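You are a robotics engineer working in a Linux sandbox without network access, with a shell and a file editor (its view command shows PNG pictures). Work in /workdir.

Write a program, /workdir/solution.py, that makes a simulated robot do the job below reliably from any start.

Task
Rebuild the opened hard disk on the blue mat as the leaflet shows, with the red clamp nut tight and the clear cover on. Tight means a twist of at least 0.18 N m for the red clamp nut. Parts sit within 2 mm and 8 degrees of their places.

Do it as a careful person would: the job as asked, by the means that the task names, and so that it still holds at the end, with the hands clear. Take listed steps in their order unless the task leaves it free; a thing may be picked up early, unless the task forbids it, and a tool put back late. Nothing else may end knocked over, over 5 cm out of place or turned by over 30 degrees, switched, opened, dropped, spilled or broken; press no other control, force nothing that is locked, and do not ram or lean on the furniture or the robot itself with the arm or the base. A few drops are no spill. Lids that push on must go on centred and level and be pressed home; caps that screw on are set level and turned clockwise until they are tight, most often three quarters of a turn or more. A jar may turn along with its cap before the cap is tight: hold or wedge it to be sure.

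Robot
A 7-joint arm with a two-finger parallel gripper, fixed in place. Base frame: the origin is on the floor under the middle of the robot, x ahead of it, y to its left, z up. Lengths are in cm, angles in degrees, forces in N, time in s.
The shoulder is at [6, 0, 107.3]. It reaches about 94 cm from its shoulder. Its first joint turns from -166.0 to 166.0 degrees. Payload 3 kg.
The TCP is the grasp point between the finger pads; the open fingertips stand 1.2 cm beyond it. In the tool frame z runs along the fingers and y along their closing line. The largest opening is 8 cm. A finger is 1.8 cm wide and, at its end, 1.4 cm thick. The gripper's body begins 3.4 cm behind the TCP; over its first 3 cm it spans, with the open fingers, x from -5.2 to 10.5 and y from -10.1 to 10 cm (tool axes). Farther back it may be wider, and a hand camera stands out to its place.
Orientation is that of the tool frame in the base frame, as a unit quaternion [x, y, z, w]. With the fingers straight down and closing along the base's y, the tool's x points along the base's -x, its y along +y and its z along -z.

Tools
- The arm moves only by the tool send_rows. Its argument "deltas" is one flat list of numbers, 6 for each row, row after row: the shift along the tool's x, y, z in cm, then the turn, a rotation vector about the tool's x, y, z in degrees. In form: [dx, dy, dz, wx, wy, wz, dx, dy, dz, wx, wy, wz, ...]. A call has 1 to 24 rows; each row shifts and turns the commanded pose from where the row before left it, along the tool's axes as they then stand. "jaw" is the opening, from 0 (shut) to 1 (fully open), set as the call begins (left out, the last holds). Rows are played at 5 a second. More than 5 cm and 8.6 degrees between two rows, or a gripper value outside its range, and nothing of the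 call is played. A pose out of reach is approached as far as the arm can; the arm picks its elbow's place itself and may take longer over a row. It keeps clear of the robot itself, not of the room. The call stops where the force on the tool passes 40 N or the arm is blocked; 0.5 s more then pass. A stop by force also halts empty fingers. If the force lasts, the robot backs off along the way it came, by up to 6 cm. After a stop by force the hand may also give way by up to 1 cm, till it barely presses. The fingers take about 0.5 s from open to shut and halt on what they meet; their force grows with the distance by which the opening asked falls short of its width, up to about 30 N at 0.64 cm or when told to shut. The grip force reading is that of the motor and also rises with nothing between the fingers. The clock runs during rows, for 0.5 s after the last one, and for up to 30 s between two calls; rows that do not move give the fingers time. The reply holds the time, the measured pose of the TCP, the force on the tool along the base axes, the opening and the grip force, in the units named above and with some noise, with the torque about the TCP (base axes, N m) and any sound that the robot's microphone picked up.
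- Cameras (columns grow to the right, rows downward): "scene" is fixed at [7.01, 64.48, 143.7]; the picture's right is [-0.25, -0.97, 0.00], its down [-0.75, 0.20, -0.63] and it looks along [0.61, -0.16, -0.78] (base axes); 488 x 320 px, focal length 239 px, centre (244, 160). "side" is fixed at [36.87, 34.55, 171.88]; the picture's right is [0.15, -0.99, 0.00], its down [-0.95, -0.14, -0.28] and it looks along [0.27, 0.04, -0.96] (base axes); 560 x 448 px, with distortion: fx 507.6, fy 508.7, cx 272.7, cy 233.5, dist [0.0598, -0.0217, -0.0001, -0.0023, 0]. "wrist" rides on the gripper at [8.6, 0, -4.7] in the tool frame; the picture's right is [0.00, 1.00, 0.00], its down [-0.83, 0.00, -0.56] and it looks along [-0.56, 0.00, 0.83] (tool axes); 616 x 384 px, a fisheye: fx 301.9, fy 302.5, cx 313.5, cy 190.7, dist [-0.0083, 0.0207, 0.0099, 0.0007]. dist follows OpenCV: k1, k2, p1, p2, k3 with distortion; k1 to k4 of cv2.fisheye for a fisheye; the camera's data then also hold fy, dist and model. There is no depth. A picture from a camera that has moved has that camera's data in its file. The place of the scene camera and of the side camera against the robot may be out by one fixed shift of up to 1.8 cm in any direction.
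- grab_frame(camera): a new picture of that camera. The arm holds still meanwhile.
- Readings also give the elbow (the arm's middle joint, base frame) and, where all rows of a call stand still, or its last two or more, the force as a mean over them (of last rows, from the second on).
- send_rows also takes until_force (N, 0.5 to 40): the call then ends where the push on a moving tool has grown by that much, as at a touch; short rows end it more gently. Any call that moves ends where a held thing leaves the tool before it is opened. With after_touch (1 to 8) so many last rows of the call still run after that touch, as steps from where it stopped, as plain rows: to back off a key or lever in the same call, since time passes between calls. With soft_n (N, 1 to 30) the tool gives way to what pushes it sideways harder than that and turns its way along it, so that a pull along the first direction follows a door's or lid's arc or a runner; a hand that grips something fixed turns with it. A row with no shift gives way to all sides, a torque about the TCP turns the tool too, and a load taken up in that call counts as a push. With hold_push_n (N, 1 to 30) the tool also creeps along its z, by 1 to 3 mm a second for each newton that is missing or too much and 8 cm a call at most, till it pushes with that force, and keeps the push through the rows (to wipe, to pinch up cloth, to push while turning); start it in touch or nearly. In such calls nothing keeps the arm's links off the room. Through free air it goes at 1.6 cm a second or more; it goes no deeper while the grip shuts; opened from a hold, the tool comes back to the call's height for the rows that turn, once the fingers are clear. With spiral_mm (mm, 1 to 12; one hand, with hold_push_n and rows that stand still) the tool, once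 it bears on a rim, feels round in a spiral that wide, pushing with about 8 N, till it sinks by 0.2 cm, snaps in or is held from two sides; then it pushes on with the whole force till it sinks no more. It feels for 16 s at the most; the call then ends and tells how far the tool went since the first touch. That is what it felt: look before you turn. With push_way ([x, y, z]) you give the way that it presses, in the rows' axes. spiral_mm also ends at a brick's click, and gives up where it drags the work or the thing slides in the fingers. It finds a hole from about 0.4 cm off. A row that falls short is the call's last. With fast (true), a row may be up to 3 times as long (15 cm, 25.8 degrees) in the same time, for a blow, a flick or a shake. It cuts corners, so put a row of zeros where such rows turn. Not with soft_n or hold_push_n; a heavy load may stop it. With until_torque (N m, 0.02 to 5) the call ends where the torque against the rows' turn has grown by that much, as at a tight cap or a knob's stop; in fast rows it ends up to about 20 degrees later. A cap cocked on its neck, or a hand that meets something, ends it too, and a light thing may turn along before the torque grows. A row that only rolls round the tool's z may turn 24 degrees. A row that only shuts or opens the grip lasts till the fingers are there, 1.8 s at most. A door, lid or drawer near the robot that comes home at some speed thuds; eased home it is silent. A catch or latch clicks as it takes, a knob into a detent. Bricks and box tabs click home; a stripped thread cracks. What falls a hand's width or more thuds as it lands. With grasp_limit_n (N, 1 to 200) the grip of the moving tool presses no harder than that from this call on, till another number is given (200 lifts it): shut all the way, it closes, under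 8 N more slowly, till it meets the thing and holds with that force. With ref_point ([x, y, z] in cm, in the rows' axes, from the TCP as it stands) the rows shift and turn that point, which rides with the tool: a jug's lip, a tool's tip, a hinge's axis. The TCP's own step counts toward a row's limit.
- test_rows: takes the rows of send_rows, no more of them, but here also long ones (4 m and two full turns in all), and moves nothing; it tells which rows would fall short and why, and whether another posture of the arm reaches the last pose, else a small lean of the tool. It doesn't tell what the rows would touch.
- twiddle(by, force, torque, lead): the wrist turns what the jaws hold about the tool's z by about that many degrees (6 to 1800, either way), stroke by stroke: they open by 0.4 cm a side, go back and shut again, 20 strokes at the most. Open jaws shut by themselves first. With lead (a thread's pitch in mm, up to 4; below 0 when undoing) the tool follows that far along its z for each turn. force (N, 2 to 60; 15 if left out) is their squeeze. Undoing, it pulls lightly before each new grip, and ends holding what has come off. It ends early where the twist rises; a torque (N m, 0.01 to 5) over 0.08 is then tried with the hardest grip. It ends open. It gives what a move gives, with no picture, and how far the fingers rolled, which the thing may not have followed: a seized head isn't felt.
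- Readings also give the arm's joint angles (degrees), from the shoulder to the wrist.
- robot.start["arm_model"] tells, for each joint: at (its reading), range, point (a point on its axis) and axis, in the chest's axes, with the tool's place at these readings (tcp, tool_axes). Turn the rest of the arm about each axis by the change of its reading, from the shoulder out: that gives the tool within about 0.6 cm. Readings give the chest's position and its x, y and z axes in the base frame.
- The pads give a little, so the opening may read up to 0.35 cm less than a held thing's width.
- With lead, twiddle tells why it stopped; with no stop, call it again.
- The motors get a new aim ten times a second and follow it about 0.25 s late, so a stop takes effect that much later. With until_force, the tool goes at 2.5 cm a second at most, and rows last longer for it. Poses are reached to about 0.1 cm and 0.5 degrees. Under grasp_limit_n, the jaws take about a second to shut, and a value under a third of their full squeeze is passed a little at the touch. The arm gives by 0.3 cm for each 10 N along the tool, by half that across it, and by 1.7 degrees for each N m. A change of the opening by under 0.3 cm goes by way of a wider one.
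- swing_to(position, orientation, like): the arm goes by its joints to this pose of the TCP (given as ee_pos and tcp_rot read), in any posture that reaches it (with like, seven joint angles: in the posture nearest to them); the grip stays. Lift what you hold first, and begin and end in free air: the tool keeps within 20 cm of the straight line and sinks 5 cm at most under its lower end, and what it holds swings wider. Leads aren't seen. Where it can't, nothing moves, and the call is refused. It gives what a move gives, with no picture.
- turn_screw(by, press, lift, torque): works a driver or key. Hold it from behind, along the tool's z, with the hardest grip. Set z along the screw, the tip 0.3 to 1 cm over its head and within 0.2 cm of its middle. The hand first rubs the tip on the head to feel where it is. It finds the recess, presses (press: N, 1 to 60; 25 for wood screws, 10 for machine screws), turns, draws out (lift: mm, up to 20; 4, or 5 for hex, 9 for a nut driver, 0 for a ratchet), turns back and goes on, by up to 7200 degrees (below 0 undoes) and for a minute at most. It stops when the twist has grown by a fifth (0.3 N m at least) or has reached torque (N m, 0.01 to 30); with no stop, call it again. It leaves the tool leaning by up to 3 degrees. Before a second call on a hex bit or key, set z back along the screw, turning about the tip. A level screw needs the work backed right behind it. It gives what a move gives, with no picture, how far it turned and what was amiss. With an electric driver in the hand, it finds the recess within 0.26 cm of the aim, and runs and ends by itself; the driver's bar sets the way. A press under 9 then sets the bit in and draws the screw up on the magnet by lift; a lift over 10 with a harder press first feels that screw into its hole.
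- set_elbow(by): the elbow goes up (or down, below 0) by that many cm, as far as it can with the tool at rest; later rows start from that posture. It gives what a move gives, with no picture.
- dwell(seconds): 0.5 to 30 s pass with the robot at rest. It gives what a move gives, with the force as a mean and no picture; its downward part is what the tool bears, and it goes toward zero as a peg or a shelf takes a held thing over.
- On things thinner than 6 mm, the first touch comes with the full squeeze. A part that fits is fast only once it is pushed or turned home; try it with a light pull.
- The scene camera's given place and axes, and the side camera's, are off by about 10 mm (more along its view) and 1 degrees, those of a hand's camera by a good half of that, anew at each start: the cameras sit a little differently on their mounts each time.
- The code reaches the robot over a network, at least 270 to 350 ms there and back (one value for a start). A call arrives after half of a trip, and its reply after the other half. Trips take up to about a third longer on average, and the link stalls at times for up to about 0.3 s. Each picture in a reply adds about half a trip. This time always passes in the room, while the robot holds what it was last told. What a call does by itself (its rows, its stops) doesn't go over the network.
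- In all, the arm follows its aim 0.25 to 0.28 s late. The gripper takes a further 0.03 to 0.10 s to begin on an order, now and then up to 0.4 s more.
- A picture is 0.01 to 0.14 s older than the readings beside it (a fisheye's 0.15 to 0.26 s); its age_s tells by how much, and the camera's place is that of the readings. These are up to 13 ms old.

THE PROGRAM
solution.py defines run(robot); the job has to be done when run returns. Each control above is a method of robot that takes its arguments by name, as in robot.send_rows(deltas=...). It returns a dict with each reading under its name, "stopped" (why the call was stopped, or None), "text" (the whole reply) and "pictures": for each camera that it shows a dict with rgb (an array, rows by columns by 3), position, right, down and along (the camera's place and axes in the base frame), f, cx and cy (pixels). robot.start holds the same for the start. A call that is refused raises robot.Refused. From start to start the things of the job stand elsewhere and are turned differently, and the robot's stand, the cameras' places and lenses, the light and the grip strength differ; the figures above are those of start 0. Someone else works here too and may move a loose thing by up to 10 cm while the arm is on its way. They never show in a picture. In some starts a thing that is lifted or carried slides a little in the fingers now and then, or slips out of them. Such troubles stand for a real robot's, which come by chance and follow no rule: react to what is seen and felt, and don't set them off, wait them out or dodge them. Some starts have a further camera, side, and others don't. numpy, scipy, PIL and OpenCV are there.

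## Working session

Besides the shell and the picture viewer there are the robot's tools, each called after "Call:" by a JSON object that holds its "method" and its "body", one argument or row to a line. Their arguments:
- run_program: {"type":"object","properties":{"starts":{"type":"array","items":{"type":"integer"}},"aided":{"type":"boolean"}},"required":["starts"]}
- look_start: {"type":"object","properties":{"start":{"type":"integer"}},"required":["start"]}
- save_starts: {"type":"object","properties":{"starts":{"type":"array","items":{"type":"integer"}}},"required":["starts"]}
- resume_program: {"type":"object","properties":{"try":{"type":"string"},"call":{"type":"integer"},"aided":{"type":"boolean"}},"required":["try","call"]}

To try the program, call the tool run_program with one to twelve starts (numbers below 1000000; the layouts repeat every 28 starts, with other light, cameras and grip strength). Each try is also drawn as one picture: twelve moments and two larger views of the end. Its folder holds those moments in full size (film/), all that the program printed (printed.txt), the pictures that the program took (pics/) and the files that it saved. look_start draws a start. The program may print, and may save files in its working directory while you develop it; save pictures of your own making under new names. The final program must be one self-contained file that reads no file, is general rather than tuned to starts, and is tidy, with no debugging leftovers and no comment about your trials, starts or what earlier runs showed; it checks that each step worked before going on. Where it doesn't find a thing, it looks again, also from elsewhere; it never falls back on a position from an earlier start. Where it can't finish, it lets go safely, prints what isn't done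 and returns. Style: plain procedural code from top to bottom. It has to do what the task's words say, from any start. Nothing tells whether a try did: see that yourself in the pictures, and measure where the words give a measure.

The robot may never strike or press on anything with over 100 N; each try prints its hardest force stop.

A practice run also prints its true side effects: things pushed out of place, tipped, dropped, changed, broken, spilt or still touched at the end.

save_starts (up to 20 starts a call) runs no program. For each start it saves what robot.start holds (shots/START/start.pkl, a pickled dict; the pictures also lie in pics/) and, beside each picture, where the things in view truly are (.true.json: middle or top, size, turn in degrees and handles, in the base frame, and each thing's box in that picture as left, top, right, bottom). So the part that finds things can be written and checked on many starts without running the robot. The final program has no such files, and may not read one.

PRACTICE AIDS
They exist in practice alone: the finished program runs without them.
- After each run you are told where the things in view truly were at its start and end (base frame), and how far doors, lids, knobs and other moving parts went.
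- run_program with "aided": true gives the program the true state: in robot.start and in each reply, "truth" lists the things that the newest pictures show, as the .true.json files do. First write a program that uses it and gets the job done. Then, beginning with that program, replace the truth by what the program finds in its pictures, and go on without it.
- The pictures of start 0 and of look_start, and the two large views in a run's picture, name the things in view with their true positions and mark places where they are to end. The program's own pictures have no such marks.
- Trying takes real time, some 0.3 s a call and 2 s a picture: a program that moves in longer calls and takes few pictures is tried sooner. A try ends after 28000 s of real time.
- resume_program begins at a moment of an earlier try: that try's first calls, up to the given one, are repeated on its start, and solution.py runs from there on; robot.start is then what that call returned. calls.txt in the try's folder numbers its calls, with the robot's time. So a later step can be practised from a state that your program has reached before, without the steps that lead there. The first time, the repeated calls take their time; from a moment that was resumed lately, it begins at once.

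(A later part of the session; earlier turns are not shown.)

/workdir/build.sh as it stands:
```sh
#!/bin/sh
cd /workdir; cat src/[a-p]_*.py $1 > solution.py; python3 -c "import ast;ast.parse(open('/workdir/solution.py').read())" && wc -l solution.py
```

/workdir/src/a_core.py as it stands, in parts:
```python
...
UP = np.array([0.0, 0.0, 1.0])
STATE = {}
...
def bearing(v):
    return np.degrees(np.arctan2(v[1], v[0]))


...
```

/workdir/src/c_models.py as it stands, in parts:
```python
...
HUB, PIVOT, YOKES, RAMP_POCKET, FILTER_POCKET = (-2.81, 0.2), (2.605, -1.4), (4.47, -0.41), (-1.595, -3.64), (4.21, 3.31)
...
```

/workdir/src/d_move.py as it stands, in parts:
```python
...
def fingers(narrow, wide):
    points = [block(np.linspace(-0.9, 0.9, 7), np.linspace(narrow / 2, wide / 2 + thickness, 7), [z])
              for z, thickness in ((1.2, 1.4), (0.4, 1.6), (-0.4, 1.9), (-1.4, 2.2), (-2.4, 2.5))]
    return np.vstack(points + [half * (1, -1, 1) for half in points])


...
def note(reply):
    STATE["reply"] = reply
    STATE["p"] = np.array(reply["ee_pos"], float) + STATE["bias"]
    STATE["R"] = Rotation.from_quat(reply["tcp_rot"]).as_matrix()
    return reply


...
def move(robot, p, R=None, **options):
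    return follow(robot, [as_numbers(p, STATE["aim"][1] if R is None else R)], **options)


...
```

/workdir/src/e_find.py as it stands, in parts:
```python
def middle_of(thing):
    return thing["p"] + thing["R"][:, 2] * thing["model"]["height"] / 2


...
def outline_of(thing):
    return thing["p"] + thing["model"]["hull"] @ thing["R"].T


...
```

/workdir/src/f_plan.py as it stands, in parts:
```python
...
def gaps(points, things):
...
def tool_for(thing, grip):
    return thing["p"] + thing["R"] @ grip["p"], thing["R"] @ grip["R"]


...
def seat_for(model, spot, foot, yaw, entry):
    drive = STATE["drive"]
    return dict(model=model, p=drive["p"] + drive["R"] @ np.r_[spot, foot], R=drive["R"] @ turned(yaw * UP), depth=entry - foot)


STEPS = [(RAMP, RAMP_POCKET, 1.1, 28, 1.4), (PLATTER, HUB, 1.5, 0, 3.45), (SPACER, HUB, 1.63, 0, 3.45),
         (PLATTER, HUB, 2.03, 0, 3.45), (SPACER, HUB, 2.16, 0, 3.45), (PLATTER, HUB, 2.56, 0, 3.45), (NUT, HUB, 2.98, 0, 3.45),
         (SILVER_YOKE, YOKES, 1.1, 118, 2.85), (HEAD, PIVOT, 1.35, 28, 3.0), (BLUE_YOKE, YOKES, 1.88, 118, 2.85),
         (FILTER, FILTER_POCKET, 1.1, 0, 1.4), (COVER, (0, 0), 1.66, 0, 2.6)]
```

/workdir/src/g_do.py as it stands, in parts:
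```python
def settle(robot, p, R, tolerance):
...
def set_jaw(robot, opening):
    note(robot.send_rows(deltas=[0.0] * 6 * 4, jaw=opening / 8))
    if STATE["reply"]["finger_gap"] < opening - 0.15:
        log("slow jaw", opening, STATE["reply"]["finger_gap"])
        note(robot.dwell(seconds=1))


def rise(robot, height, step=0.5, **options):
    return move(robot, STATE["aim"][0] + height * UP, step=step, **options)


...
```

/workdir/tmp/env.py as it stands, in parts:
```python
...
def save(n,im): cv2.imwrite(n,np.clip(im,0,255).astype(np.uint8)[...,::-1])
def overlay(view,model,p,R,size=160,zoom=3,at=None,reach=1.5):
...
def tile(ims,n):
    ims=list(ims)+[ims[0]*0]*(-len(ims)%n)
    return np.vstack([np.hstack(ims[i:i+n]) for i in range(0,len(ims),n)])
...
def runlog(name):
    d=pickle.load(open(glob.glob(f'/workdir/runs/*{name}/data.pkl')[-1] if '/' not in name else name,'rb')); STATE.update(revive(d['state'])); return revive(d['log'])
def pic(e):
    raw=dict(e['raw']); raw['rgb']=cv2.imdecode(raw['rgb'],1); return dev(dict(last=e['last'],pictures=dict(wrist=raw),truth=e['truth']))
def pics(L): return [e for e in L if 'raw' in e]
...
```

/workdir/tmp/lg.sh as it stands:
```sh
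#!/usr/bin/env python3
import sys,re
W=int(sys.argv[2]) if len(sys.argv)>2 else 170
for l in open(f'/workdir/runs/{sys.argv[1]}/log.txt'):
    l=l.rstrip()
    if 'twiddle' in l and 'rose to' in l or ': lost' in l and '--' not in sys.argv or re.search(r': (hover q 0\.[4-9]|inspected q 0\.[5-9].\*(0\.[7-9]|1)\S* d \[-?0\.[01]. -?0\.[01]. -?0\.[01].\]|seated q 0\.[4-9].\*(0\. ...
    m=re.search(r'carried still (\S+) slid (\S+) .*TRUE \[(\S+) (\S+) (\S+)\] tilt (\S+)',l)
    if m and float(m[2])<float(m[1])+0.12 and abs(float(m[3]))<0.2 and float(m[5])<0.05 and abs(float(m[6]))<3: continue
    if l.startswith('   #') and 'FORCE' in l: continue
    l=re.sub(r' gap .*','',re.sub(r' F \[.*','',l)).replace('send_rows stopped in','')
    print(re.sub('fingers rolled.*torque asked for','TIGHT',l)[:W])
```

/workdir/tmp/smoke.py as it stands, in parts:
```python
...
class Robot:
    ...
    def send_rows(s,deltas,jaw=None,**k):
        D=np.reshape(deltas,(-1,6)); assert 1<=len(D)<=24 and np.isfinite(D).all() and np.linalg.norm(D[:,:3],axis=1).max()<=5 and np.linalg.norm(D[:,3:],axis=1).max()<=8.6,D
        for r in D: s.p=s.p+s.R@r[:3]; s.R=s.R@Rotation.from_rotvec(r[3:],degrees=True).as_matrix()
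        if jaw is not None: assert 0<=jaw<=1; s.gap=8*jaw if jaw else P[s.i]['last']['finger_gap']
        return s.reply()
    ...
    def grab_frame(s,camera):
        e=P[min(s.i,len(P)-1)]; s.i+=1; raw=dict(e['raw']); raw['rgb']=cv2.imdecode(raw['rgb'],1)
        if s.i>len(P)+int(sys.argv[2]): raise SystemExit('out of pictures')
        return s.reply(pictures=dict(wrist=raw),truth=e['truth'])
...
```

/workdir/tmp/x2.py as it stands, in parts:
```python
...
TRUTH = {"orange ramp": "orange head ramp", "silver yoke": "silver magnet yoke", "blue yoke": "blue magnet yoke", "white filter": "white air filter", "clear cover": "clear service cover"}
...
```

```bash
cd /workdir; for r in 185 187 188 190 192 193 195; do echo == $r; grep -B4 missed runs/025_start$r/log.txt | cut -c1-210 | grep -v inspected | grep -v "all round"; done
```

```text
== 185
218 #82 p37 orange r: plan orang MOVE -14.0(3.8 0.8 3.7) w1.0 L0.45 lean 15/54 tilt 20 
223 #84 p38 orange r: hover q 0.68*1.00 TRUE [-0.0 0.1 0.1] z 75.9 tilt 90/90 d [0.02 0.00 -0.00] r [0 0 0] 
228 #87 p38 orange r: missed  gap 0.02 F [-0.3 0.1 1.4] 
260 #104 p45 orange r: plan orang MOVE -11.7(3.8 3.0 3.7) w1.0 L0.45 lean 15/54 tilt 19 
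266 #106 p46 orange r: hover q 0.75*1.00 TRUE [0.0 0.1 0.1] z 75.9 tilt 90/90 d [-0.01 0.01 -0.00] r [0 0 0] 
272 #110 p46 orange r: missed  gap 0.0 F [0.0 0.2 0.8] 
--
444 #196 p72 platter: seated q 0.43*0.86 TRUE [-0.0 -0.1 0.7] z 77.5 tilt 15/4 d [-0.04 0.10 0.08] r [2 4 0] 
450 #198 p73 platter: plan platt fit 2.9(1.0 0.1 1.8) w6.5 L0.15 lean 10/0 tilt 0 
462 #200 p74 platter: hover q 0.37*0.98 TRUE [0.1 0.0 -0.1] z 77.5 tilt 15/10 d [-0.01 0.01 0.00] r [-0 -0 0] 
473 #204 p74 platter: missed  gap 4.04 F [21.6 4.1 3.6] 
486 #212 p77 platter: plan platt fit 5.7(2.0 1.0 2.6) w6.5 L0.00 lean 21/0 tilt 0 
517 #214 p78 platter: hover q 0.25*0.73 TRUE [0.0 0.4 -1.1] z 76.8 tilt 0/22 d [0.03 -0.04 0.00] r [-0 0 -0] 
522 #217 p78 platter: missed  gap 2.02 F [-1.5 0.0 0.9] 
--
536 #225 p81 platter: plan platt fit 6.3(3.0 1.2 2.1) w6.5 L0.30 lean 23/0 tilt 0 
564 #227 p82 platter: hover q 0.22*0.93 TRUE [-0.1 0.4 -1.1] z 76.8 tilt 0/23 d [0.04 -0.05 -0.00] r [-0 0 -0] 
   #230 send_rows stopped in row 6: FORCE at [52.79, 39.5, 78.92] F [0.3, -0.1, -0.2] gap 7.37 
   #231 send_rows stopped in row 1: the force on the tool passed its limit at 40 N (the readings are from after the stop) at [52.7, 39.45, 78.95] F [-0.4, -0.4, 0.3] gap 2.0 
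571 #231 p82 platter: missed  gap 2.0 F [-0.3 -0.2 -0.5] stops so far: 1, the hardest at 40 N
--
659 #279 p102 spacer r: searched 12 stops so far: 1, the hardest at 40 N
681 #285 p105 spacer r: plan space MOVE 4.5(2.8 0.5 1.3) w2.9 L0.15 lean 10/9 tilt 0 stops so far: 1, the hardest at 40 N
691 #287 p106 spacer r: hover q 0.74*0.98 TRUE [-0.1 0.1 0.1] z 75.9 tilt 20/20 d [0.03 -0.01 -0.00] r [0 -0 0] stops so far: 1, the hardest at 40 N
696 #290 p106 spacer r: missed  gap 0.0 F [-0.2 -0.5 2.8] stops so far: 1, the hardest at 40 N
== 187
1096 #474 p165 blue yok: lost  gap 0.0 F [0.1 0.0 -0.3] 
1106 #480 p168 blue yok: plan blue  MOVE 2.1(1.2 0.9 0.0) w4.6 L0.00 lean 13/0 tilt 0 
1111 #482 p169 blue yok: hover q 0.36*0.98 TRUE [-0.1 -0.1 -0.1] z 75.8 tilt 13/13 d [-0.03 -0.02 0.00] r [-0 -0 0] 
1116 #485 p169 blue yok: missed  gap 0.01 F [0.1 0.1 0.0] 
1129 #493 p172 blue yok: plan blue  MOVE 5.1(1.2 3.9 0.0) w4.6 L0.00 lean 13/0 tilt 0 
1136 #495 p173 blue yok: hover q 0.38*1.00 TRUE [-0.2 -0.0 -0.1] z 75.8 tilt 13/13 d [0.05 0.01 -0.00] r [0 -0 0] 
1140 #498 p173 blue yok: missed  gap 0.0 F [-0.1 0.0 0.1] 
1154 #506 p176 blue yok: plan blue  MOVE 6.5(1.2 5.3 0.0) w4.6 L0.00 lean 13/0 tilt 0 
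1159 #508 p177 blue yok: hover q 0.40*0.97 TRUE [-0.1 -0.1 -0.2] z 75.8 tilt 13/13 d [-0.06 -0.04 -0.00] r [-0 -0 0] 
1164 #511 p177 blue yok: missed  gap 0.0 F [-0.2 -0.1 0.0] 
== 188
== 190
== 192
== 193
== 195
998 #455 p154 blue yok: searched 12 
1030 #461 p157 blue yok: plan blue  MOVE 4.3(2.9 1.0 0.4) w4.6 L0.00 lean 25/10 tilt 0 
1041 #464 p158 blue yok: hover q 0.75*0.88 TRUE [-0.1 -0.1 0.1] z 77.5 tilt 36/35 d [0.05 0.02 -0.00] r [0 -0 0] 
1050 #470 p158 blue yok: missed  gap 0.0 F [0.0 -0.1 0.1] 
1063 #478 p161 blue yok: plan blue  MOVE 7.5(3.7 3.4 0.4) w4.6 L0.00 lean 21/15 tilt 0 
1072 #480 p162 blue yok: hover q 0.71*0.88 TRUE [-0.0 -0.1 0.1] z 77.5 tilt 36/35 d [0.01 -0.02 -0.00] r [-0 0 -0] 
1080 #486 p162 blue yok: missed  gap 0.0 F [-0.1 0.0 -0.2] 
```

```bash
cd /workdir; cat > solution.py <<'E'
import numpy as np
def run(robot):
    def show(tag, r):
        t = robot.grab_frame(camera="wrist")["truth"]
        p = np.array(r["ee_pos"]); t = min(t, key=lambda x: np.linalg.norm(np.array(x.get("centre") or x.get("top")) - p))
        print(tag, r["ee_pos"], r["tcp_rot"], r["finger_gap"], r["grip_force"], r["force"], t["name"], t["centre"], t["yaw"], t["tilt"], t.get("foot_top_z"))
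    show("start", robot.start); g = robot.start["finger_gap"]
    for o in (g - 0.6, g - 1.0, g - 1.4, g - 2.0):
        show(round(o, 2), robot.send_rows(deltas=[0.0] * 24, jaw=max(o, 0) / 8))
E
sed -n 480,487p runs/025_start187/calls.txt | cut -c1-200;  sed -n 83,89p runs/025_start185/calls.txt | cut -c1-200
```

```text
480 1106.4 s grab_frame
481 1111.4 s send_rows
482 1111.7 s grab_frame
483 1113.3 s send_rows
484 1114.3 s send_rows
485 1116.3 s send_rows
486 1118.4 s send_rows
487 1120.2 s send_rows
83 222.8 s send_rows
84 223.1 s grab_frame
85 224.7 s send_rows
86 225.8 s send_rows
87 227.6 s send_rows
88 229.4 s send_rows
89 231.2 s send_rows
```

Call:
{"method": "resume_program", "body": {
  "try": "025_start187",
  "call": 484,
  "aided": true
}}

```text
start 187: the program ran to its end; ended at 968 s after 9 calls; force stops 0; side effects: none; picture: runs/026_start187/film.png
truly, at the start (base frame, cm): platter middle [41.5, 53.1, 77.3], turned -47.0 degrees; spacer ring middle [42.7, 41.6, 77.2], turned -45.0 degrees; platter middle [34.6, 46.6, 77.3], turned -47.0 degrees; spacer ring middle [38.5, 37.4, 77.2], turned -45.0 degrees; platter middle [27.7, 40.1, 77.3], turned -47.0 degrees; orange head ramp middle [54.9, 53.6, 75.9], turned 164.0 degrees; silver magnet yoke middle [62.1, 16.3, 77.1], turned -38.0 degrees; head stack middle [54.1, 8.8, 75.9], turned -80.0 degrees; blue magnet yoke middle [65.5, 13.7, 76.9], turned -38.0 degrees; white air filter middle [68.1, 24.4, 76.0], turned 90.0 degrees; clear service cover middle [82.0, 17.9, 77.3], turned 148.0 degrees; red clamp nut middle [34.3, 33.3, 77.4], turned -45.0 degrees; purple cache battery middle [19.4, 53.4, 77.3], turned -57.0 degrees; black fan middle [13.8, 59.0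, 78.2], turned -35.0 degrees; platter board middle [34.6, 46.6, 76.4], turned -47.0 degrees; orange boot stick middle [27.1, 62.6, 78.2], turned -45.0 degrees
truly, at the end (base frame, cm): platter middle [41.5, 53.1, 77.3], turned -47.0 degrees; spacer ring middle [57.8, 39.0, 77.2], turned -28.0 degrees; platter middle [55.8, 36.4, 77.6], turned -54.0 degrees; spacer ring middle [55.8, 36.4, 77.0], turned -60.0 degrees; platter middle [55.8, 36.4, 76.8], turned -54.0 degrees; orange head ramp middle [53.9, 32.9, 77.0], turned -17.0 degrees; silver magnet yoke middle [62.1, 16.3, 77.1], turned -38.0 degrees; head stack middle [54.1, 8.8, 75.9], turned -80.0 degrees; blue magnet yoke middle [65.5, 13.7, 76.9], turned -38.0 degrees; white air filter middle [68.1, 24.4, 76.0], turned 90.0 degrees; clear service cover middle [82.0, 17.9, 77.3], turned 148.0 degrees; red clamp nut middle [34.3, 33.3, 77.4], turned -45.0 degrees; leaflet middle [78.0, 59.7, 88.3], turned -42.0 degrees; platter board middle [34.6, 46.6, 76.4], turned -47.0 degrees; white dust filter middle [33.7, 66.0, 78.8], turned -45.0 degrees; ring board middle [38.5, 37.4, 76.2], turned -45.0 degrees
start [59.69, 54.71, 88.17] [-0.285, 0.951, -0.104, 0.058] 5.49 0.0 [0.8, 0.4, 0.1] leaflet [78.0, 59.7, 88.3] -42.0 0 [75.0, 101.5]
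4.89 [59.69, 54.7, 88.06] [-0.285, 0.951, -0.104, 0.058] 4.91 0.1 [0.4, 0.1, 0.3] leaflet [78.0, 59.7, 88.3] -42.0 0 [75.0, 101.5]
4.49 [59.69, 54.7, 88.05] [-0.285, 0.951, -0.104, 0.058] 4.46 0.0 [0.1, -0.3, -0.2] leaflet [78.0, 59.7, 88.3] -42.0 0 [75.0, 101.5]
4.09 [59.69, 54.7, 88.06] [-0.285, 0.951, -0.104, 0.058] 4.12 0.0 [0.3, -0.7, 0.6] leaflet [78.0, 59.7, 88.3] -42.0 0 [75.0, 101.5]
3.49 [59.69, 54.7, 88.06] [-0.285, 0.951, -0.104, 0.058] 3.51 0.0 [0.9, -0.1, -0.7] leaflet [78.0, 59.7, 88.3] -42.0 0 [75.0, 101.5]
```

```bash
cd /workdir; cat > tmp/t47.py <<'E'
exec(open('/workdir/tmp/t33.py').read().split("if __name__")[0])
ims=[]
for run,idx in (('025_start187',(169,177)),('025_start195',(158,)),('025_start185',(38,46,106))):
    L=runlog(run); n=-1
    for e in L:
        if e.get('tag')=='planned': pl=e['items'][0]
        if 'raw' in e:
            n+=1
            if n in idx:
                pose=pl['pick']['pose']; m=pose['model']; g=pl['grip']; p,R=tool_for(pose,g); v=pic(e)
                t=min([t for t in e['truth'] if t['name']==TRUTH.get(m['name'],m['name'])],key=lambda t:np.linalg.norm(t['centre']-p))
                o=outline_of(pose)[:,2]
                print(run,n,m['name'],'true',t['centre'],t['foot_top_z'],t['size'],t['tilt'],'est',middle_of(pose),o.min().round(2),o.max().round(2),'mat',STATE['mat']['p'][2].round(2),'tip(part)',g['p']+1.2*g['R'][:,2],'z',g['R'][:,2],'tip z',(p+1.2*R[:,2])[2].round(2),'open',pl['pick']['opening'])
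                ims.append(overlay(v,m,pose['p'],pose['R'],size=130,zoom=4,at=middle_of(pose)))
save('tmp/a.png',tile(ims,3))
E
python3 tmp/t47.py
```

```text
025_start187 169 blue yoke true [62.7, 22.3, 75.8] [75.1, 76.6] [2.0, 4.6, 0.6] 13 est [62.83 22.36 75.93] 75.14 76.73 mat 75.15 tip(part) [-0.   -0.7   0.72] z [ 0.  0. -1.] tip z 76.37 open 5.5
025_start187 177 blue yoke true [62.7, 22.3, 75.8] [75.1, 76.6] [2.0, 4.6, 0.6] 13 est [62.85 22.34 75.95] 75.13 76.77 mat 75.15 tip(part) [-0.   -0.7   0.72] z [ 0.  0. -1.] tip z 76.4 open 5.5
025_start195 158 blue yoke true [66.0, 36.6, 77.5] [76.2, 78.8] [2.0, 4.6, 0.6] 36 est [66.01 36.7  77.38] 76.09 78.67 mat 75.14 tip(part) [ 0.   -0.75  0.72] z [-0.    0.17 -0.98] tip z 78.13 open 5.5
025_start185 38 orange ramp true [67.4, 29.8, 75.9] [75.2, 76.6] [1.4, 1.0, 1.5] 90 est [67.41 29.7  75.84] 75.14 76.54 mat 75.14 tip(part) [0.69 0.   1.15] z [-0.97 -0.   -0.26] tip z 76.53 open 1.9
025_start185 46 orange ramp true [67.0, 29.4, 75.9] [75.2, 76.6] [1.4, 1.0, 1.5] 90 est [66.97 29.34 75.84] 75.14 76.54 mat 75.14 tip(part) [ 0.69 -0.    1.15] z [-0.97  0.   -0.26] tip z 76.53 open 1.9
025_start185 106 spacer ring true [43.8, 43.5, 75.9] [75.1, 76.7] [2.9, 2.9, 0.4] 20 est [43.85 43.38 75.82] 75.14 76.51 mat 75.14 tip(part) [ 0.   -0.58  0.2 ] z [ 0.    0.17 -0.98] tip z 76.03 open 3.8
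```

View /workdir/tmp/a.png

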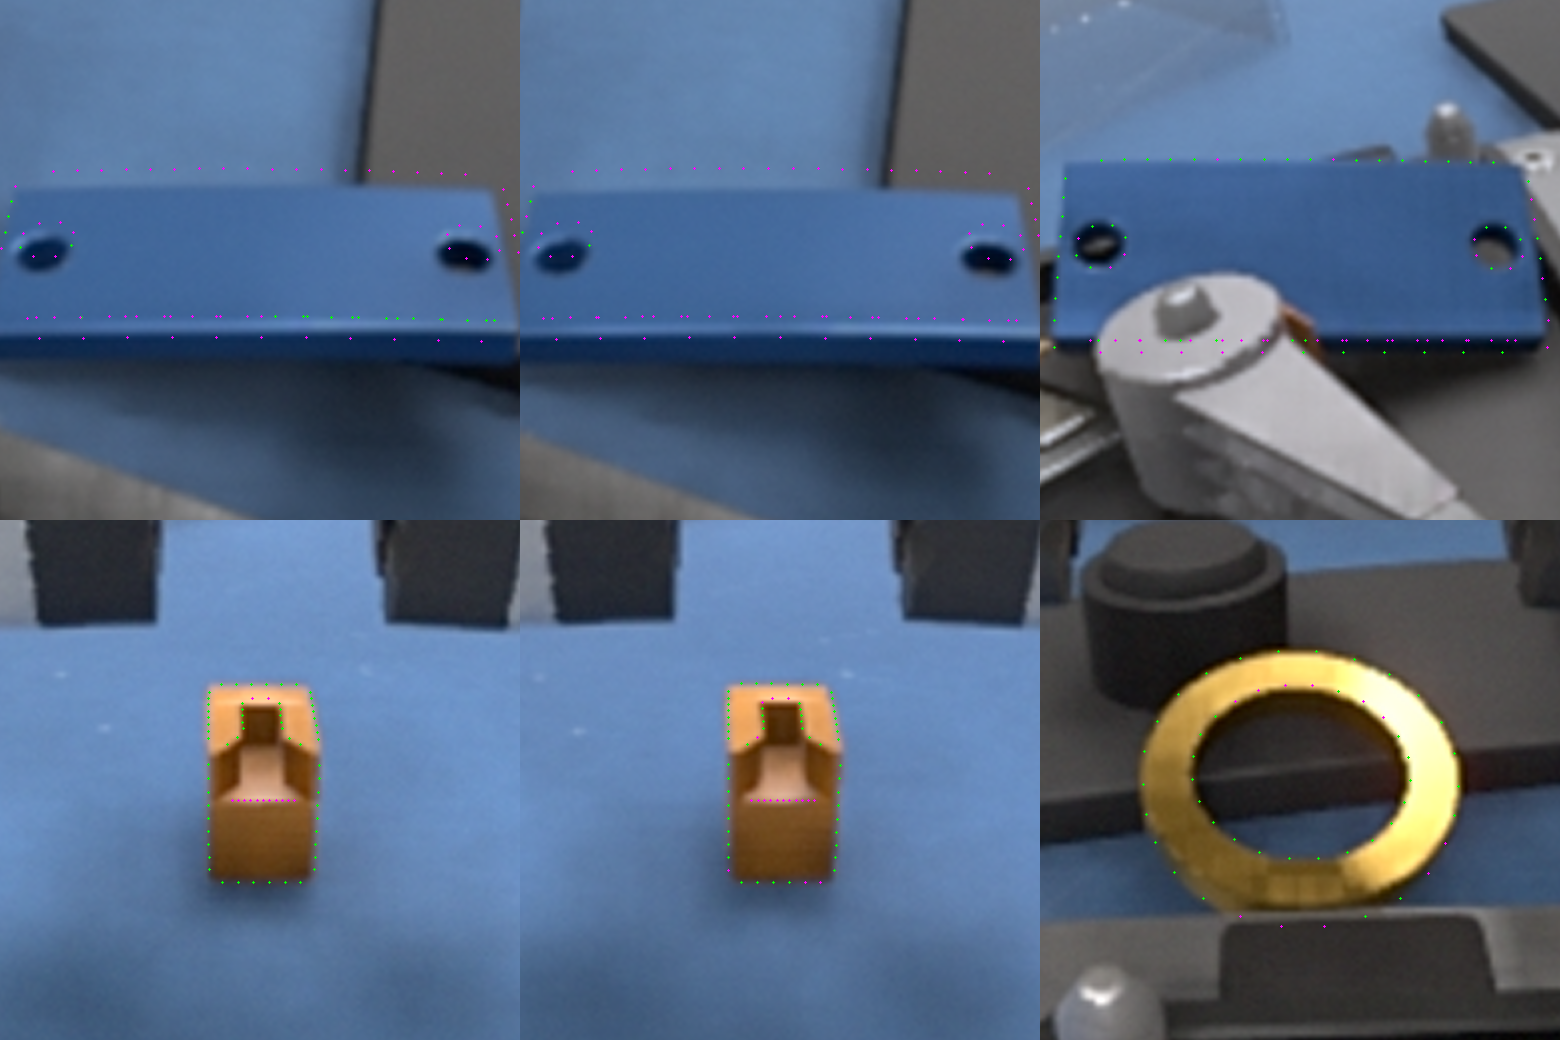

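```bash
cd /workdir; grep -n -B9 "tilt 15/4" runs/025_start185/log.txt | cut -c1-220; grep -n -B9 -m1 "platter: seated.*tilt 1" runs/019_start176/log.txt | cut -c1-220; echo; for r in runs/019_* runs/025_*; do grep -m1 "platter: plan" $r/log.txt | cut -c1-100; done; tmp/lg.sh 025_start193 200 | tail -12
cat > tmp/t48.py <<'E'
exec(open('/workdir/tmp/t33.py').read().split("if __name__")[0])
L=runlog('025_start193'); P=pics(L); ims=[]
t=[t for t in P[-3]['truth'] if t['name']=='head stack']; print(t)
for i in range(len(P)-30,len(P)):
    t=[t for t in P[i]['truth'] if t['name']=='head stack']
    if t:
        v=pic(P[i]); c=np.array(t[0]['centre']); d=np.linalg.norm(v['at']-c)
        if d<23: print(i,d,t[0]['centre'],t[0]['tilt'],t[0]['yaw']); ims.append(overlay(v,None,c,None,size=190,zoom=2))
save('tmp/a.png',tile(ims[:12],4))
E
python3 tmp/t48.py
```

```text
32-372 #161 p62 orange r: carried still 0.76 slid 0.76 n 14 [0.00 0.00 -0.00] TRUE [0.05 0.07 -0.15] tilt -0 gap 0.95 F [0.0 0.3 -0.2] 
33-376 #163 p62 orange r: lowered [-0.03 0.06 -0.48] 0.12 gap 0.95 F [-1.7 0.4 3.5] 
34-385 #169 p64 orange r: seated q 0.82*1.00 d [-0.01 -0.02 -0.00] r [-0 0 1] 
35-396 #175 p67 platter: inspected q 0.83*0.99 d [0.02 -0.00 -0.00] r [0 -0 -0] 
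36-396 #175 p67 platter: plan platt fit 2.8(0.0 0.0 2.7) w6.5 L0.30 lean 0/0 tilt 0 
37-407 #177 p68 platter: hover q 0.82*0.95 d [-0.00 -0.01 0.00] r [-0 0 0] 
38-417 #181 p69 platter: gripped TRUE [-0.09 -0.07 -0.14] tilt -0 gap 6.34 F [0.0 -0.0 -0.1] 
39-423 #184 p70 platter: carried still 0.81 slid 0.79 n 54 [0.01 0.00 0.00] TRUE [-0.11 0.05 -0.09] tilt 1 gap 6.34 F [0.2 0.3 -0.1] 
40-434 #190 p70 platter: lowered [-0.02 -0.02 -1.90] -0.02 gap 6.34 F [0.8 -0.8 0.6] 
41:444 #196 p72 platter: seated q 0.43*0.86 TRUE [-0.0 -0.1 0.7] z 77.5 tilt 15/4 d [-0.04 0.10 0.08] r [2 4 0] 
13-166 #74 p28 orange r: carried still 0.79 slid 0.79 n 12 [0.00 -0.00 -0.01] TRUE [0.10 -0.04 -0.09] tilt -0 gap 0.97 F [0.4 0.3 -0.6] 
14-174 #80 p28 orange r: lowered [0.07 0.09 0.20] gap 0.97 F [-1.2 -1.6 3.8] 
15-184 #86 p30 orange r: seated q 0.88*1.00 d [-0.08 0.03 -0.06] r [0 -0 -0] 
16-196 #92 p33 platter: inspected q 0.82*1.00 d [0.02 -0.03 0.08] r [-0 -0 -0] 
17-196 #92 p33 platter: plan platt fit 2.7(0.0 0.0 2.7) w6.5 L0.30 lean 0/0 tilt 0 
18-209 #94 p34 platter: hover q 0.80*0.99 d [0.04 -0.01 0.00] r [-0 0 -0] 
19-219 #98 p35 platter: gripped TRUE [0.03 0.08 -0.15] tilt 1 gap 6.37 F [0.1 -0.0 -0.1] 
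20-226 #101 p36 platter: carried still 0.72 slid 0.72 n 54 [0.00 0.00 -0.00] TRUE [0.01 0.05 -0.11] tilt 1 gap 6.37 F [-0.1 -0.5 0.4] 
21-237 #107 p36 platter: lowered [-0.03 0.07 0.00] gap 6.37 F [0.0 0.0 -0.6] 
22:247 #113 p38 platter: seated q 0.35*1.00 TRUE [-0.2 -0.1 0.7] z 77.4 tilt 15/0 d [-0.05 0.11 -0.00] r [0 0 -0] 

136 #60 p24 platter: plan platt fit 2.8(0.0 0.0 2.8) w6.5 L0.30 lean 0/0 tilt 0 
146 #63 p24 platter: plan platt fit 2.8(0.0 0.0 2.8) w6.5 L0.30 lean 0/0 tilt 0 
196 #92 p33 platter: plan platt fit 2.7(0.0 0.0 2.7) w6.5 L0.30 lean 0/0 tilt 0 
143 #59 p24 platter: plan platt fit 2.7(0.0 0.0 2.7) w6.5 L0.30 lean 0/0 tilt 0 
169 #77 p29 platter: plan platt fit 2.7(0.0 0.0 2.7) w6.5 L0.30 lean 0/0 tilt 0 
208 #81 p36 platter: plan platt fit 2.8(0.0 0.0 2.8) w6.5 L0.30 lean 0/0 tilt 0 
141 #60 p24 platter: plan platt fit 2.8(0.0 0.0 2.8) w6.5 L0.30 lean 0/0 tilt 0 
396 #175 p67 platter: plan platt fit 2.8(0.0 0.0 2.7) w6.5 L0.30 lean 0/0 tilt 0 
140 #58 p24 platter: plan platt fit 2.7(0.0 0.0 2.7) w6.5 L0.30 lean 0/0 tilt 0 
365 #154 p63 platter: plan platt fit 2.8(0.0 0.0 2.8) w6.5 L0.30 lean 0/0 tilt 0 
242 #110 p41 platter: plan platt fit 2.8(0.0 0.0 2.8) w6.5 L0.30 lean 0/0 tilt 0 
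147 #62 p24 platter: plan platt fit 2.7(0.0 0.0 2.7) w6.5 L0.30 lean 0/0 tilt 0 
257 #104 p41 platter: plan platt fit 2.8(0.0 0.0 2.8) w6.5 L0.30 lean 0/0 tilt 0 
238 #104 p41 platter: plan platt fit 2.8(0.0 0.0 2.8) w6.5 L0.30 lean 0/0 tilt 0 
182 #80 p29 platter: plan platt fit 2.8(0.0 0.0 2.8) w6.5 L0.30 lean 0/0 tilt 0 
451 #218 p75 spacer r: searched 12
619 #288 p99 platter: DROPPED row 10/12
629 #294 p102 platter: inspected q 0.21*0.94 TRUE [-1.1 -2.3 1.0] z 77.8 tilt 23/0 d [1.72 0.02 1.10] r [0 -0 0]
660 #312 p111 platter: searched 12
690 #318 p114 platter: inspected q 0.86*1.00 TRUE [-0.0 0.1 0.2] z 77.8 tilt 23/22 d [0.01 -0.00 0.02] r [-0 0 0]
890 #384 p129 red clam: seated q 0.83*1.00 d [0.02 -0.02 -0.32] r [0 -0 0]
944 #411 p137 silver y: seated q 0.75*0.82 d [-0.04 0.01 -0.11] r [0 -0 -0]
979 #428 p142 head sta: DROPPED row 6/22
989 #434 p145 head sta: inspected q 0.15*0.14 TRUE [-1.4 1.7 -1.1] z 75.9 tilt 90/0 d [-0.89 0.85 0.69] r [-0 0 -12]
1027 #453 p154 head sta: searched 11
1090 #471 p163 head sta: searched 11
1158 #490 p172 head sta: searched 11
[{'name': 'head stack', 'centre': [86.1, 18.5, 75.9], 'size': [7.4, 2.3, 1.4], 'yaw': 155.0, 'tilt': 90, 'foot_top_z': [74.1, 77.6]}]
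143 15.235185038429417 [86.1, 18.5, 75.9] 90 155.0
144 14.202529561542432 [86.1, 18.5, 75.9] 90 155.0
145 15.295020461968177 [86.1, 18.5, 75.9] 90 155.0
146 19.93000062637824 [86.1, 18.5, 75.9] 90 155.0
147 18.606671414204385 [86.1, 18.5, 75.9] 90 155.0
148 17.430434898970987 [86.1, 18.5, 75.9] 90 155.0
155 22.395991355083062 [86.1, 18.5, 75.9] 90 155.0
156 19.860465725672 [86.1, 18.5, 75.9] 90 155.0
157 20.90014229839734 [86.1, 18.5, 75.9] 90 155.0
164 16.427435556073625 [86.1, 18.5, 75.9] 90 155.0
165 16.30200501241356 [86.1, 18.5, 75.9] 90 155.0
166 14.031753852147963 [86.1, 18.5, 75.9] 90 155.0
```

View /workdir/tmp/a.png

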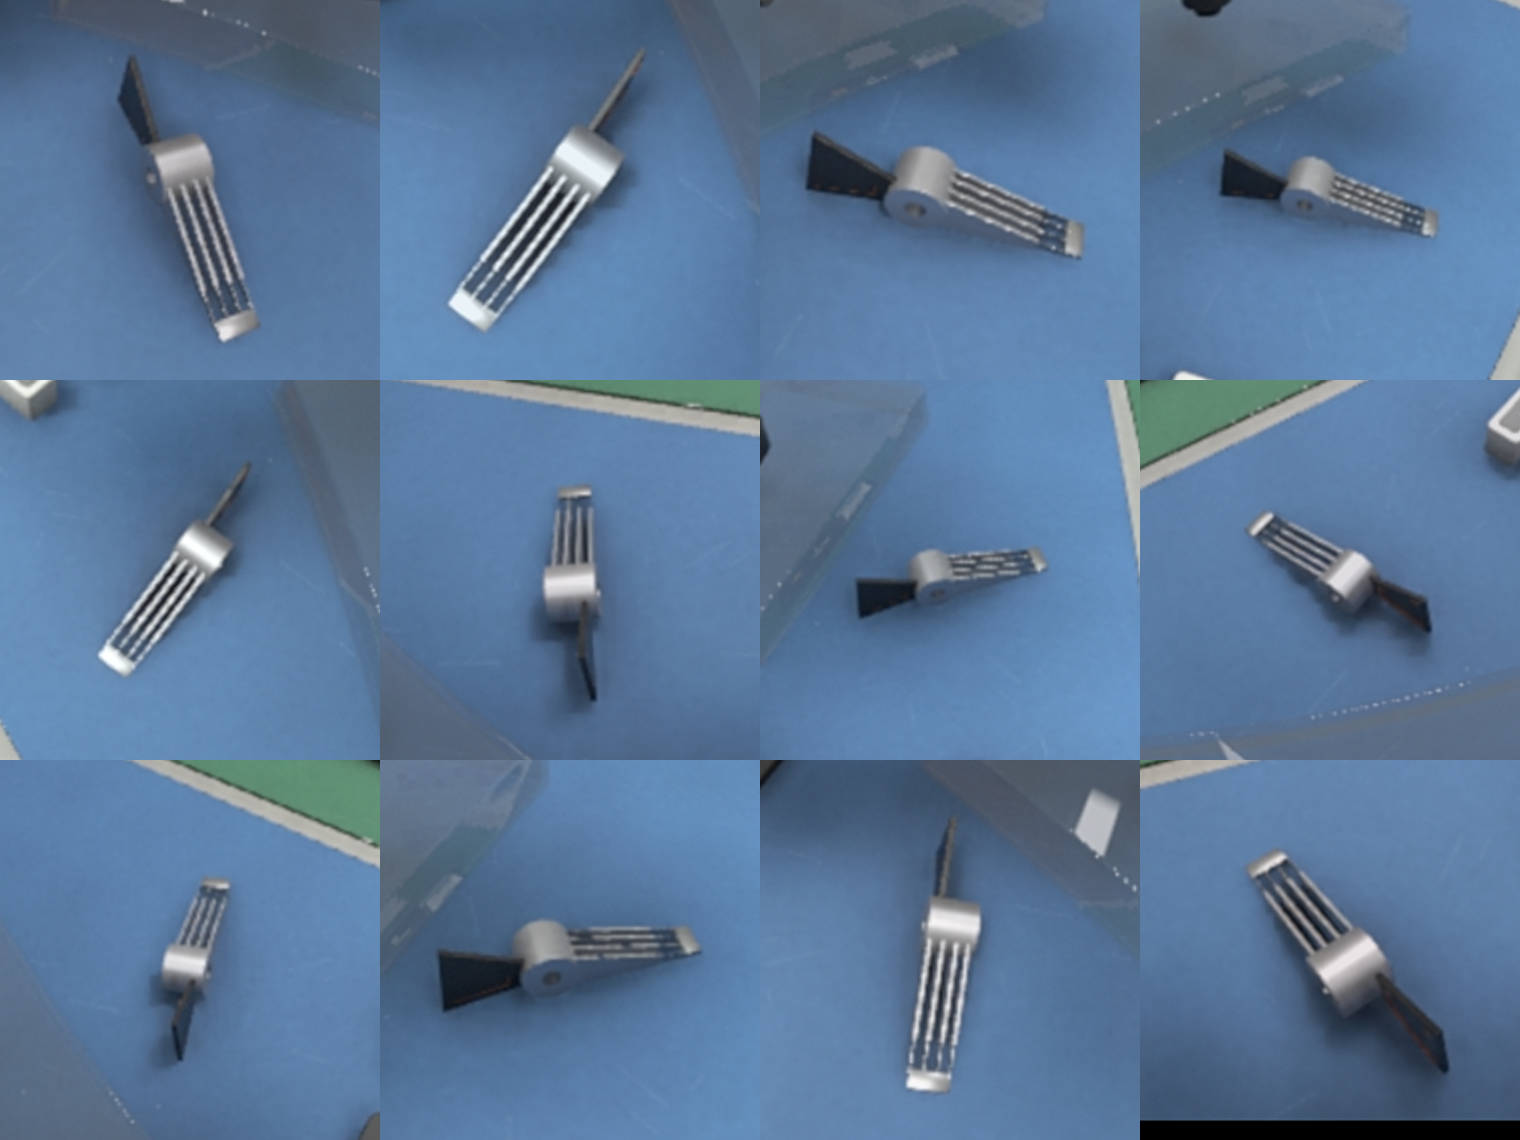

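```bash
cd /workdir; cat > tmp/t49.py <<'E'
exec(open('/workdir/tmp/t33.py').read().split("if __name__")[0])
ims=[]
for run in sorted(glob.glob('runs/019_*')+glob.glob('runs/025_*')):
    run=run[5:]
    try: L=runlog(run)
    except Exception as e: continue
    E=[e for e in L if e.get('tag')=='planned' and e['step']=='platter']
    if not E: continue
    pl=E[0]['items'][0]; p,R=tool_for(pl['place']['pose'],pl['grip']); D=STATE['drive']
    fp=p+pl['place']['left']*UP+fingers(6.5,pl['place']['opening'])@R.T; room=gaps(fp,[D,seat_for(*STEPS[0])]); 
    print(run,'y axis in drive %.0f'%bearing(R[:,1]@D['R']),'open',pl['place']['opening'],'room %.2f'%room.min(),(fp[room.argmin()]-D['p'])@D['R'],'drive yaw %.0f'%bearing(D['R'][:,0]))
    if run in ('019_start176','025_start185'):
        P=pics(L); i0={'019_start176':36,'025_start185':70}[run]; c=D['p']+D['R']@np.r_[HUB,2]
        for i in range(i0,i0+4): ims.append(overlay(pic(P[i]),None,c,None,size=260,zoom=2)[::-1,::-1])
        print([e['items'][0]['R'][:,2]@D['R'] for e in L if e.get('tag')=='inspected' and e['step']=='platter'][1])
save('tmp/a.png',cv2.resize(tile(ims,4),None,fx=.8,fy=.8))
E
python3 tmp/t49.py
```

```text
019_start173 y axis in drive -128 open 7.05 room 0.24 [-0.53  4.66  1.32] drive yaw -45
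019_start175 y axis in drive -128 open 7.05 room 0.24 [-0.53  4.66  1.32] drive yaw -0
019_start176 y axis in drive -128 open 7.05 room 0.24 [-0.53  4.66  1.31] drive yaw -45
[-0. -0.  1.]
019_start178 y axis in drive -128 open 7.05 room 0.24 [-0.53  4.66  1.32] drive yaw -90
019_start180 y axis in drive -128 open 7.05 room 0.24 [-0.53  4.66  1.31] drive yaw -45
019_start183 y axis in drive -128 open 7.05 room 0.24 [-0.53  4.66  1.32] drive yaw -45
019_start184 y axis in drive -128 open 7.05 room 0.24 [-0.53  4.66  1.31] drive yaw -45
025_start185 y axis in drive -128 open 7.05 room 0.24 [-0.53  4.66  1.31] drive yaw -45
[-0.07 -0.16  0.98]
025_start186 y axis in drive -128 open 7.05 room 0.24 [-0.53  4.66  1.32] drive yaw -45
025_start187 y axis in drive -128 open 7.05 room 0.24 [-0.53  4.66  1.31] drive yaw -45
025_start188 y axis in drive -128 open 7.05 room 0.24 [-0.53  4.66  1.32] drive yaw -45
025_start190 y axis in drive -128 open 7.05 room 0.24 [-0.53  4.66  1.31] drive yaw -45
025_start192 y axis in drive -128 open 7.05 room 0.24 [-0.53  4.66  1.31] drive yaw -45
025_start193 y axis in drive -128 open 7.05 room 0.24 [-0.53  4.66  1.31] drive yaw -45
025_start195 y axis in drive -128 open 7.05 room 0.24 [-0.53  4.66  1.31] drive yaw -45
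```

View /workdir/tmp/a.png

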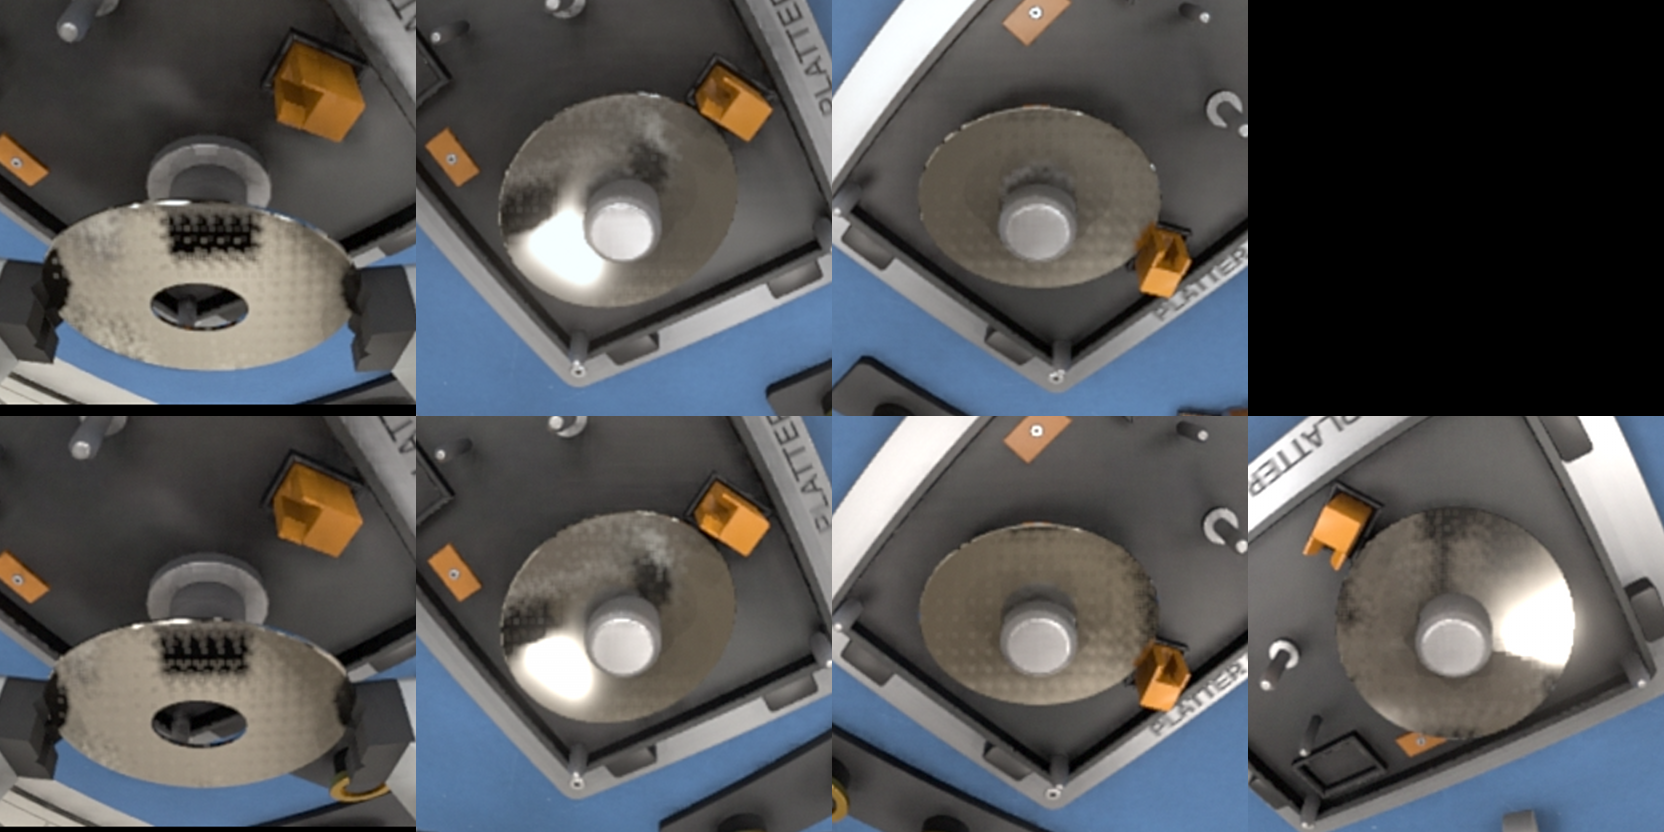

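```bash
cd /workdir; cat > solution.py <<'E'
import numpy as np
def run(robot):
    def show(tag, r):
        t = [x for x in robot.grab_frame(camera="wrist")["truth"] if x["name"] == "platter"]
        p = np.array(r["ee_pos"]); t = min(t, key=lambda x: np.linalg.norm(np.array(x.get("centre") or x.get("top")) - p))
        print(tag, r["ee_pos"], r["finger_gap"], r["grip_force"], r.get("mean force") or r["force"], t["centre"], t["tilt"])
    show("start", robot.start)
    show("open", robot.send_rows(deltas=[0.0] * 24, jaw=7.05 / 8))
    for i in range(4):
        show("up", robot.send_rows(deltas=[0, 0, -0.3, 0, 0, 0] + [0.0] * 18))
E
sed -n 104,110p runs/019_start176/calls.txt | cut -c1-200
```

```text
104 230.7 s send_rows
105 231.7 s send_rows
106 232.8 s send_rows
107 237.2 s send_rows
108 238.7 s send_rows
109 240.9 s send_rows
110 242.9 s send_rows
```

Call:
{"method": "resume_program", "body": {
  "try": "019_start176",
  "call": 107,
  "aided": true
}}

```text
start 176: the program ran to its end; ended at 241 s after 11 calls; force stops 0; side effects: none; picture: runs/027_start176/film.png
truly, at the start (base frame, cm): platter middle [37.6, 64.1, 77.3], turned -43.0 degrees; spacer ring middle [37.1, 50.8, 77.2], turned -45.0 degrees; platter middle [31.1, 57.2, 77.3], turned -43.0 degrees; spacer ring middle [32.9, 46.6, 77.2], turned -45.0 degrees; platter middle [24.6, 50.2, 77.3], turned -43.0 degrees; orange head ramp middle [57.2, 48.2, 75.9], turned 58.0 degrees; silver magnet yoke middle [51.7, 18.8, 77.1], turned -46.0 degrees; head stack middle [51.8, 40.1, 77.0], turned 107.0 degrees; blue magnet yoke middle [54.6, 15.8, 76.9], turned -46.0 degrees; white air filter middle [42.9, 19.6, 76.0], turned -131.0 degrees; clear service cover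 middle [65.4, 32.5, 77.3], turned -124.0 degrees; red clamp nut middle [28.8, 42.5, 77.4], turned -45.0 degrees; purple cache battery middle [12.4, 60.5, 77.3], turned -57.0 degrees; black fan middle [6.7, 66.1, 78.2], turned -35.0 degrees; orange boot stick middle [20.0, 69.7, 78.2], turned -45.0 degrees; ring board middle [32.9, 46.6, 76.2], turned -45.0 degrees
truly, at the end (base frame, cm): platter middle [37.6, 64.1, 77.3], turned -43.0 degrees; spacer ring middle [37.1, 50.8, 77.2], turned -45.0 degrees; platter middle [31.1, 57.2, 77.3], turned -43.0 degrees; spacer ring middle [32.9, 46.6, 77.2], turned -45.0 degrees; platter middle [48.7, 43.5, 76.8], turned -50.0 degrees; orange head ramp middle [46.8, 39.9, 77.0], turned -17.0 degrees; silver magnet yoke middle [51.7, 18.8, 77.1], turned -46.0 degrees; head stack middle [36.4, 34.0, 75.9], turned 91.0 degrees; blue magnet yoke middle [54.6, 15.8, 76.9], turned -46.0 degrees; white air filter middle [42.9, 19.6, 76.0], turned -131.0 degrees; clear service cover middle [65.4, 32.5, 77.3], turned -124.0 degrees; red clamp nut middle [28.8, 42.5, 77.4], turned -45.0 degrees; ring board middle [32.9, 46.6, 76.2], turned -45.0 degrees; platter board middle [31.1, 57.2, 76.4], turned -43.0 degrees; parts board middle [55.7, 14.6, 76.4], turned -46.0 degrees; leaflet middle [65.0, 70.5, 88.3], turned -43.0 degrees
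start [48.74, 43.52, 77.8] 6.33 17.0 [0.4, -0.3, 0.4] [48.7, 43.5, 77.1] 2
open [48.73, 43.52, 77.77] 7.04 0.0 [-0.29, 0.0, 0.11] [48.7, 43.5, 76.8] 0
up [48.73, 43.52, 78.06] 7.04 0.1 [0.1, -0.08, -0.01] [48.7, 43.5, 76.8] 0
up [48.78, 43.42, 78.35] 7.04 0.1 [-0.15, -0.05, 0.09] [48.7, 43.5, 76.8] 0
up [48.86, 43.51, 78.68] 7.04 0.1 [0.16, 0.15, 0.09] [48.7, 43.5, 76.8] 0
up [48.87, 43.52, 78.95] 7.04 0.0 [-0.01, 0.14, -0.06] [48.7, 43.5, 76.8] 0
```

```bash
cd /workdir; cat > src/x_retreat.py <<'E'

def fmt(a, n=2): return "[" + " ".join(f"{x:.{n}f}" for x in np.ravel(a)) + "]"
def log(*a): pass
def run(robot):
    STATE["bias"] = np.zeros(3); note(robot.start); p, R = STATE["aim"] = STATE["p"], STATE["R"]
    def tilt():
        t = robot.grab_frame(camera="wrist")["truth"]; return [(x["centre"][2], x["tilt"]) for x in t if x["name"] == "platter" and np.linalg.norm(np.array(x["centre"][:2]) - p[:2]) < 2]
    set_jaw(robot, 7.05)
    for options in ({}, dict(soft_n=1)):
        for height in (0.5, 1.0, 3.15):
            out = []
            for i in range(8):
                start = STATE["p"]; move(robot, STATE["aim"][0] + height * UP, step=0.5, **options); out.append(((STATE["p"] - start) @ R)[1])
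                settle(robot, p + height * UP, R, 0.04); rise(robot, -height, 0.2, until_force=3, soft_n=1)
            print(options, height, fmt(out), tilt())
E
./build.sh src/x_retreat.py
```

```text
1297 solution.py
```

Call:
{"method": "resume_program", "body": {
  "try": "019_start176",
  "call": 107,
  "aided": true
}}

```text
start 176: the program ran to its end; ended at 585 s after 234 calls; force stops 0; side effects: none; picture: runs/028_start176/film.png
truly, at the start (base frame, cm): platter middle [37.6, 64.1, 77.3], turned -43.0 degrees; spacer ring middle [37.1, 50.8, 77.2], turned -45.0 degrees; platter middle [31.1, 57.2, 77.3], turned -43.0 degrees; spacer ring middle [32.9, 46.6, 77.2], turned -45.0 degrees; platter middle [24.6, 50.2, 77.3], turned -43.0 degrees; orange head ramp middle [57.2, 48.2, 75.9], turned 58.0 degrees; silver magnet yoke middle [51.7, 18.8, 77.1], turned -46.0 degrees; head stack middle [51.8, 40.1, 77.0], turned 107.0 degrees; blue magnet yoke middle [54.6, 15.8, 76.9], turned -46.0 degrees; white air filter middle [42.9, 19.6, 76.0], turned -131.0 degrees; clear service cover middle [65.4, 32.5, 77.3], turned -124.0 degrees; red clamp nut middle [28.8, 42.5, 77.4], turned -45.0 degrees; purple cache battery middle [12.4, 60.5, 77.3], turned -57.0 degrees; black fan middle [6.7, 66.1, 78.2], turned -35.0 degrees; orange boot stick middle [20.0, 69.7, 78.2], turned -45.0 degrees; ring board middle [32.9, 46.6, 76.2], turned -45.0 degrees
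truly, at the end (base frame, cm): platter middle [37.6, 64.1, 77.3], turned -43.0 degrees; spacer ring middle [37.1, 50.8, 77.2], turned -45.0 degrees; platter middle [31.1, 57.2, 77.3], turned -43.0 degrees; spacer ring middle [32.9, 46.6, 77.2], turned -45.0 degrees; platter middle [48.7, 43.5, 76.8], turned -50.0 degrees; orange head ramp middle [46.8, 39.9, 77.0], turned -17.0 degrees; silver magnet yoke middle [51.7, 18.8, 77.1], turned -46.0 degrees; head stack middle [36.4, 34.0, 75.9], turned 91.0 degrees; blue magnet yoke middle [54.6, 15.8, 76.9], turned -46.0 degrees; clear service cover middle [65.4, 32.5, 77.3], turned -124.0 degrees; red clamp nut middle [28.8, 42.5, 77.4], turned -45.0 degrees; ring board middle [32.9, 46.6, 76.2], turned -45.0 degrees; platter board middle [31.1, 57.2, 76.4], turned -43.0 degrees; parts board middle [55.7, 14.6, 76.4], turned -46.0 degrees; leaflet middle [65.0, 70.5, 88.3], turned -43.0 degrees; white dust filter middle [26.6, 73.1, 78.8], turned -45.0 degrees
{} 0.5 [0.00 -0.06 -0.11 0.04 0.09 0.05 0.08 -0.06] [(76.8, 0)]
{} 1.0 [0.03 0.13 0.05 -0.03 0.03 0.10 0.08 -0.03] [(76.8, 0)]
{} 3.15 [0.03 -0.03 0.04 0.01 0.07 -0.05 -0.02 0.05] [(76.8, 0)]
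{'soft_n': 1} 0.5 [0.00 0.01 0.04 0.01 -0.06 0.02 0.01 0.04] [(76.8, 0)]
{'soft_n': 1} 1.0 [0.03 0.03 0.03 -0.00 0.02 0.06 0.04 0.03] [(76.8, 0)]
{'soft_n': 1} 3.15 [0.02 -0.04 0.01 0.01 0.08 0.06 0.04 -0.00] [(76.8, 0)]
```

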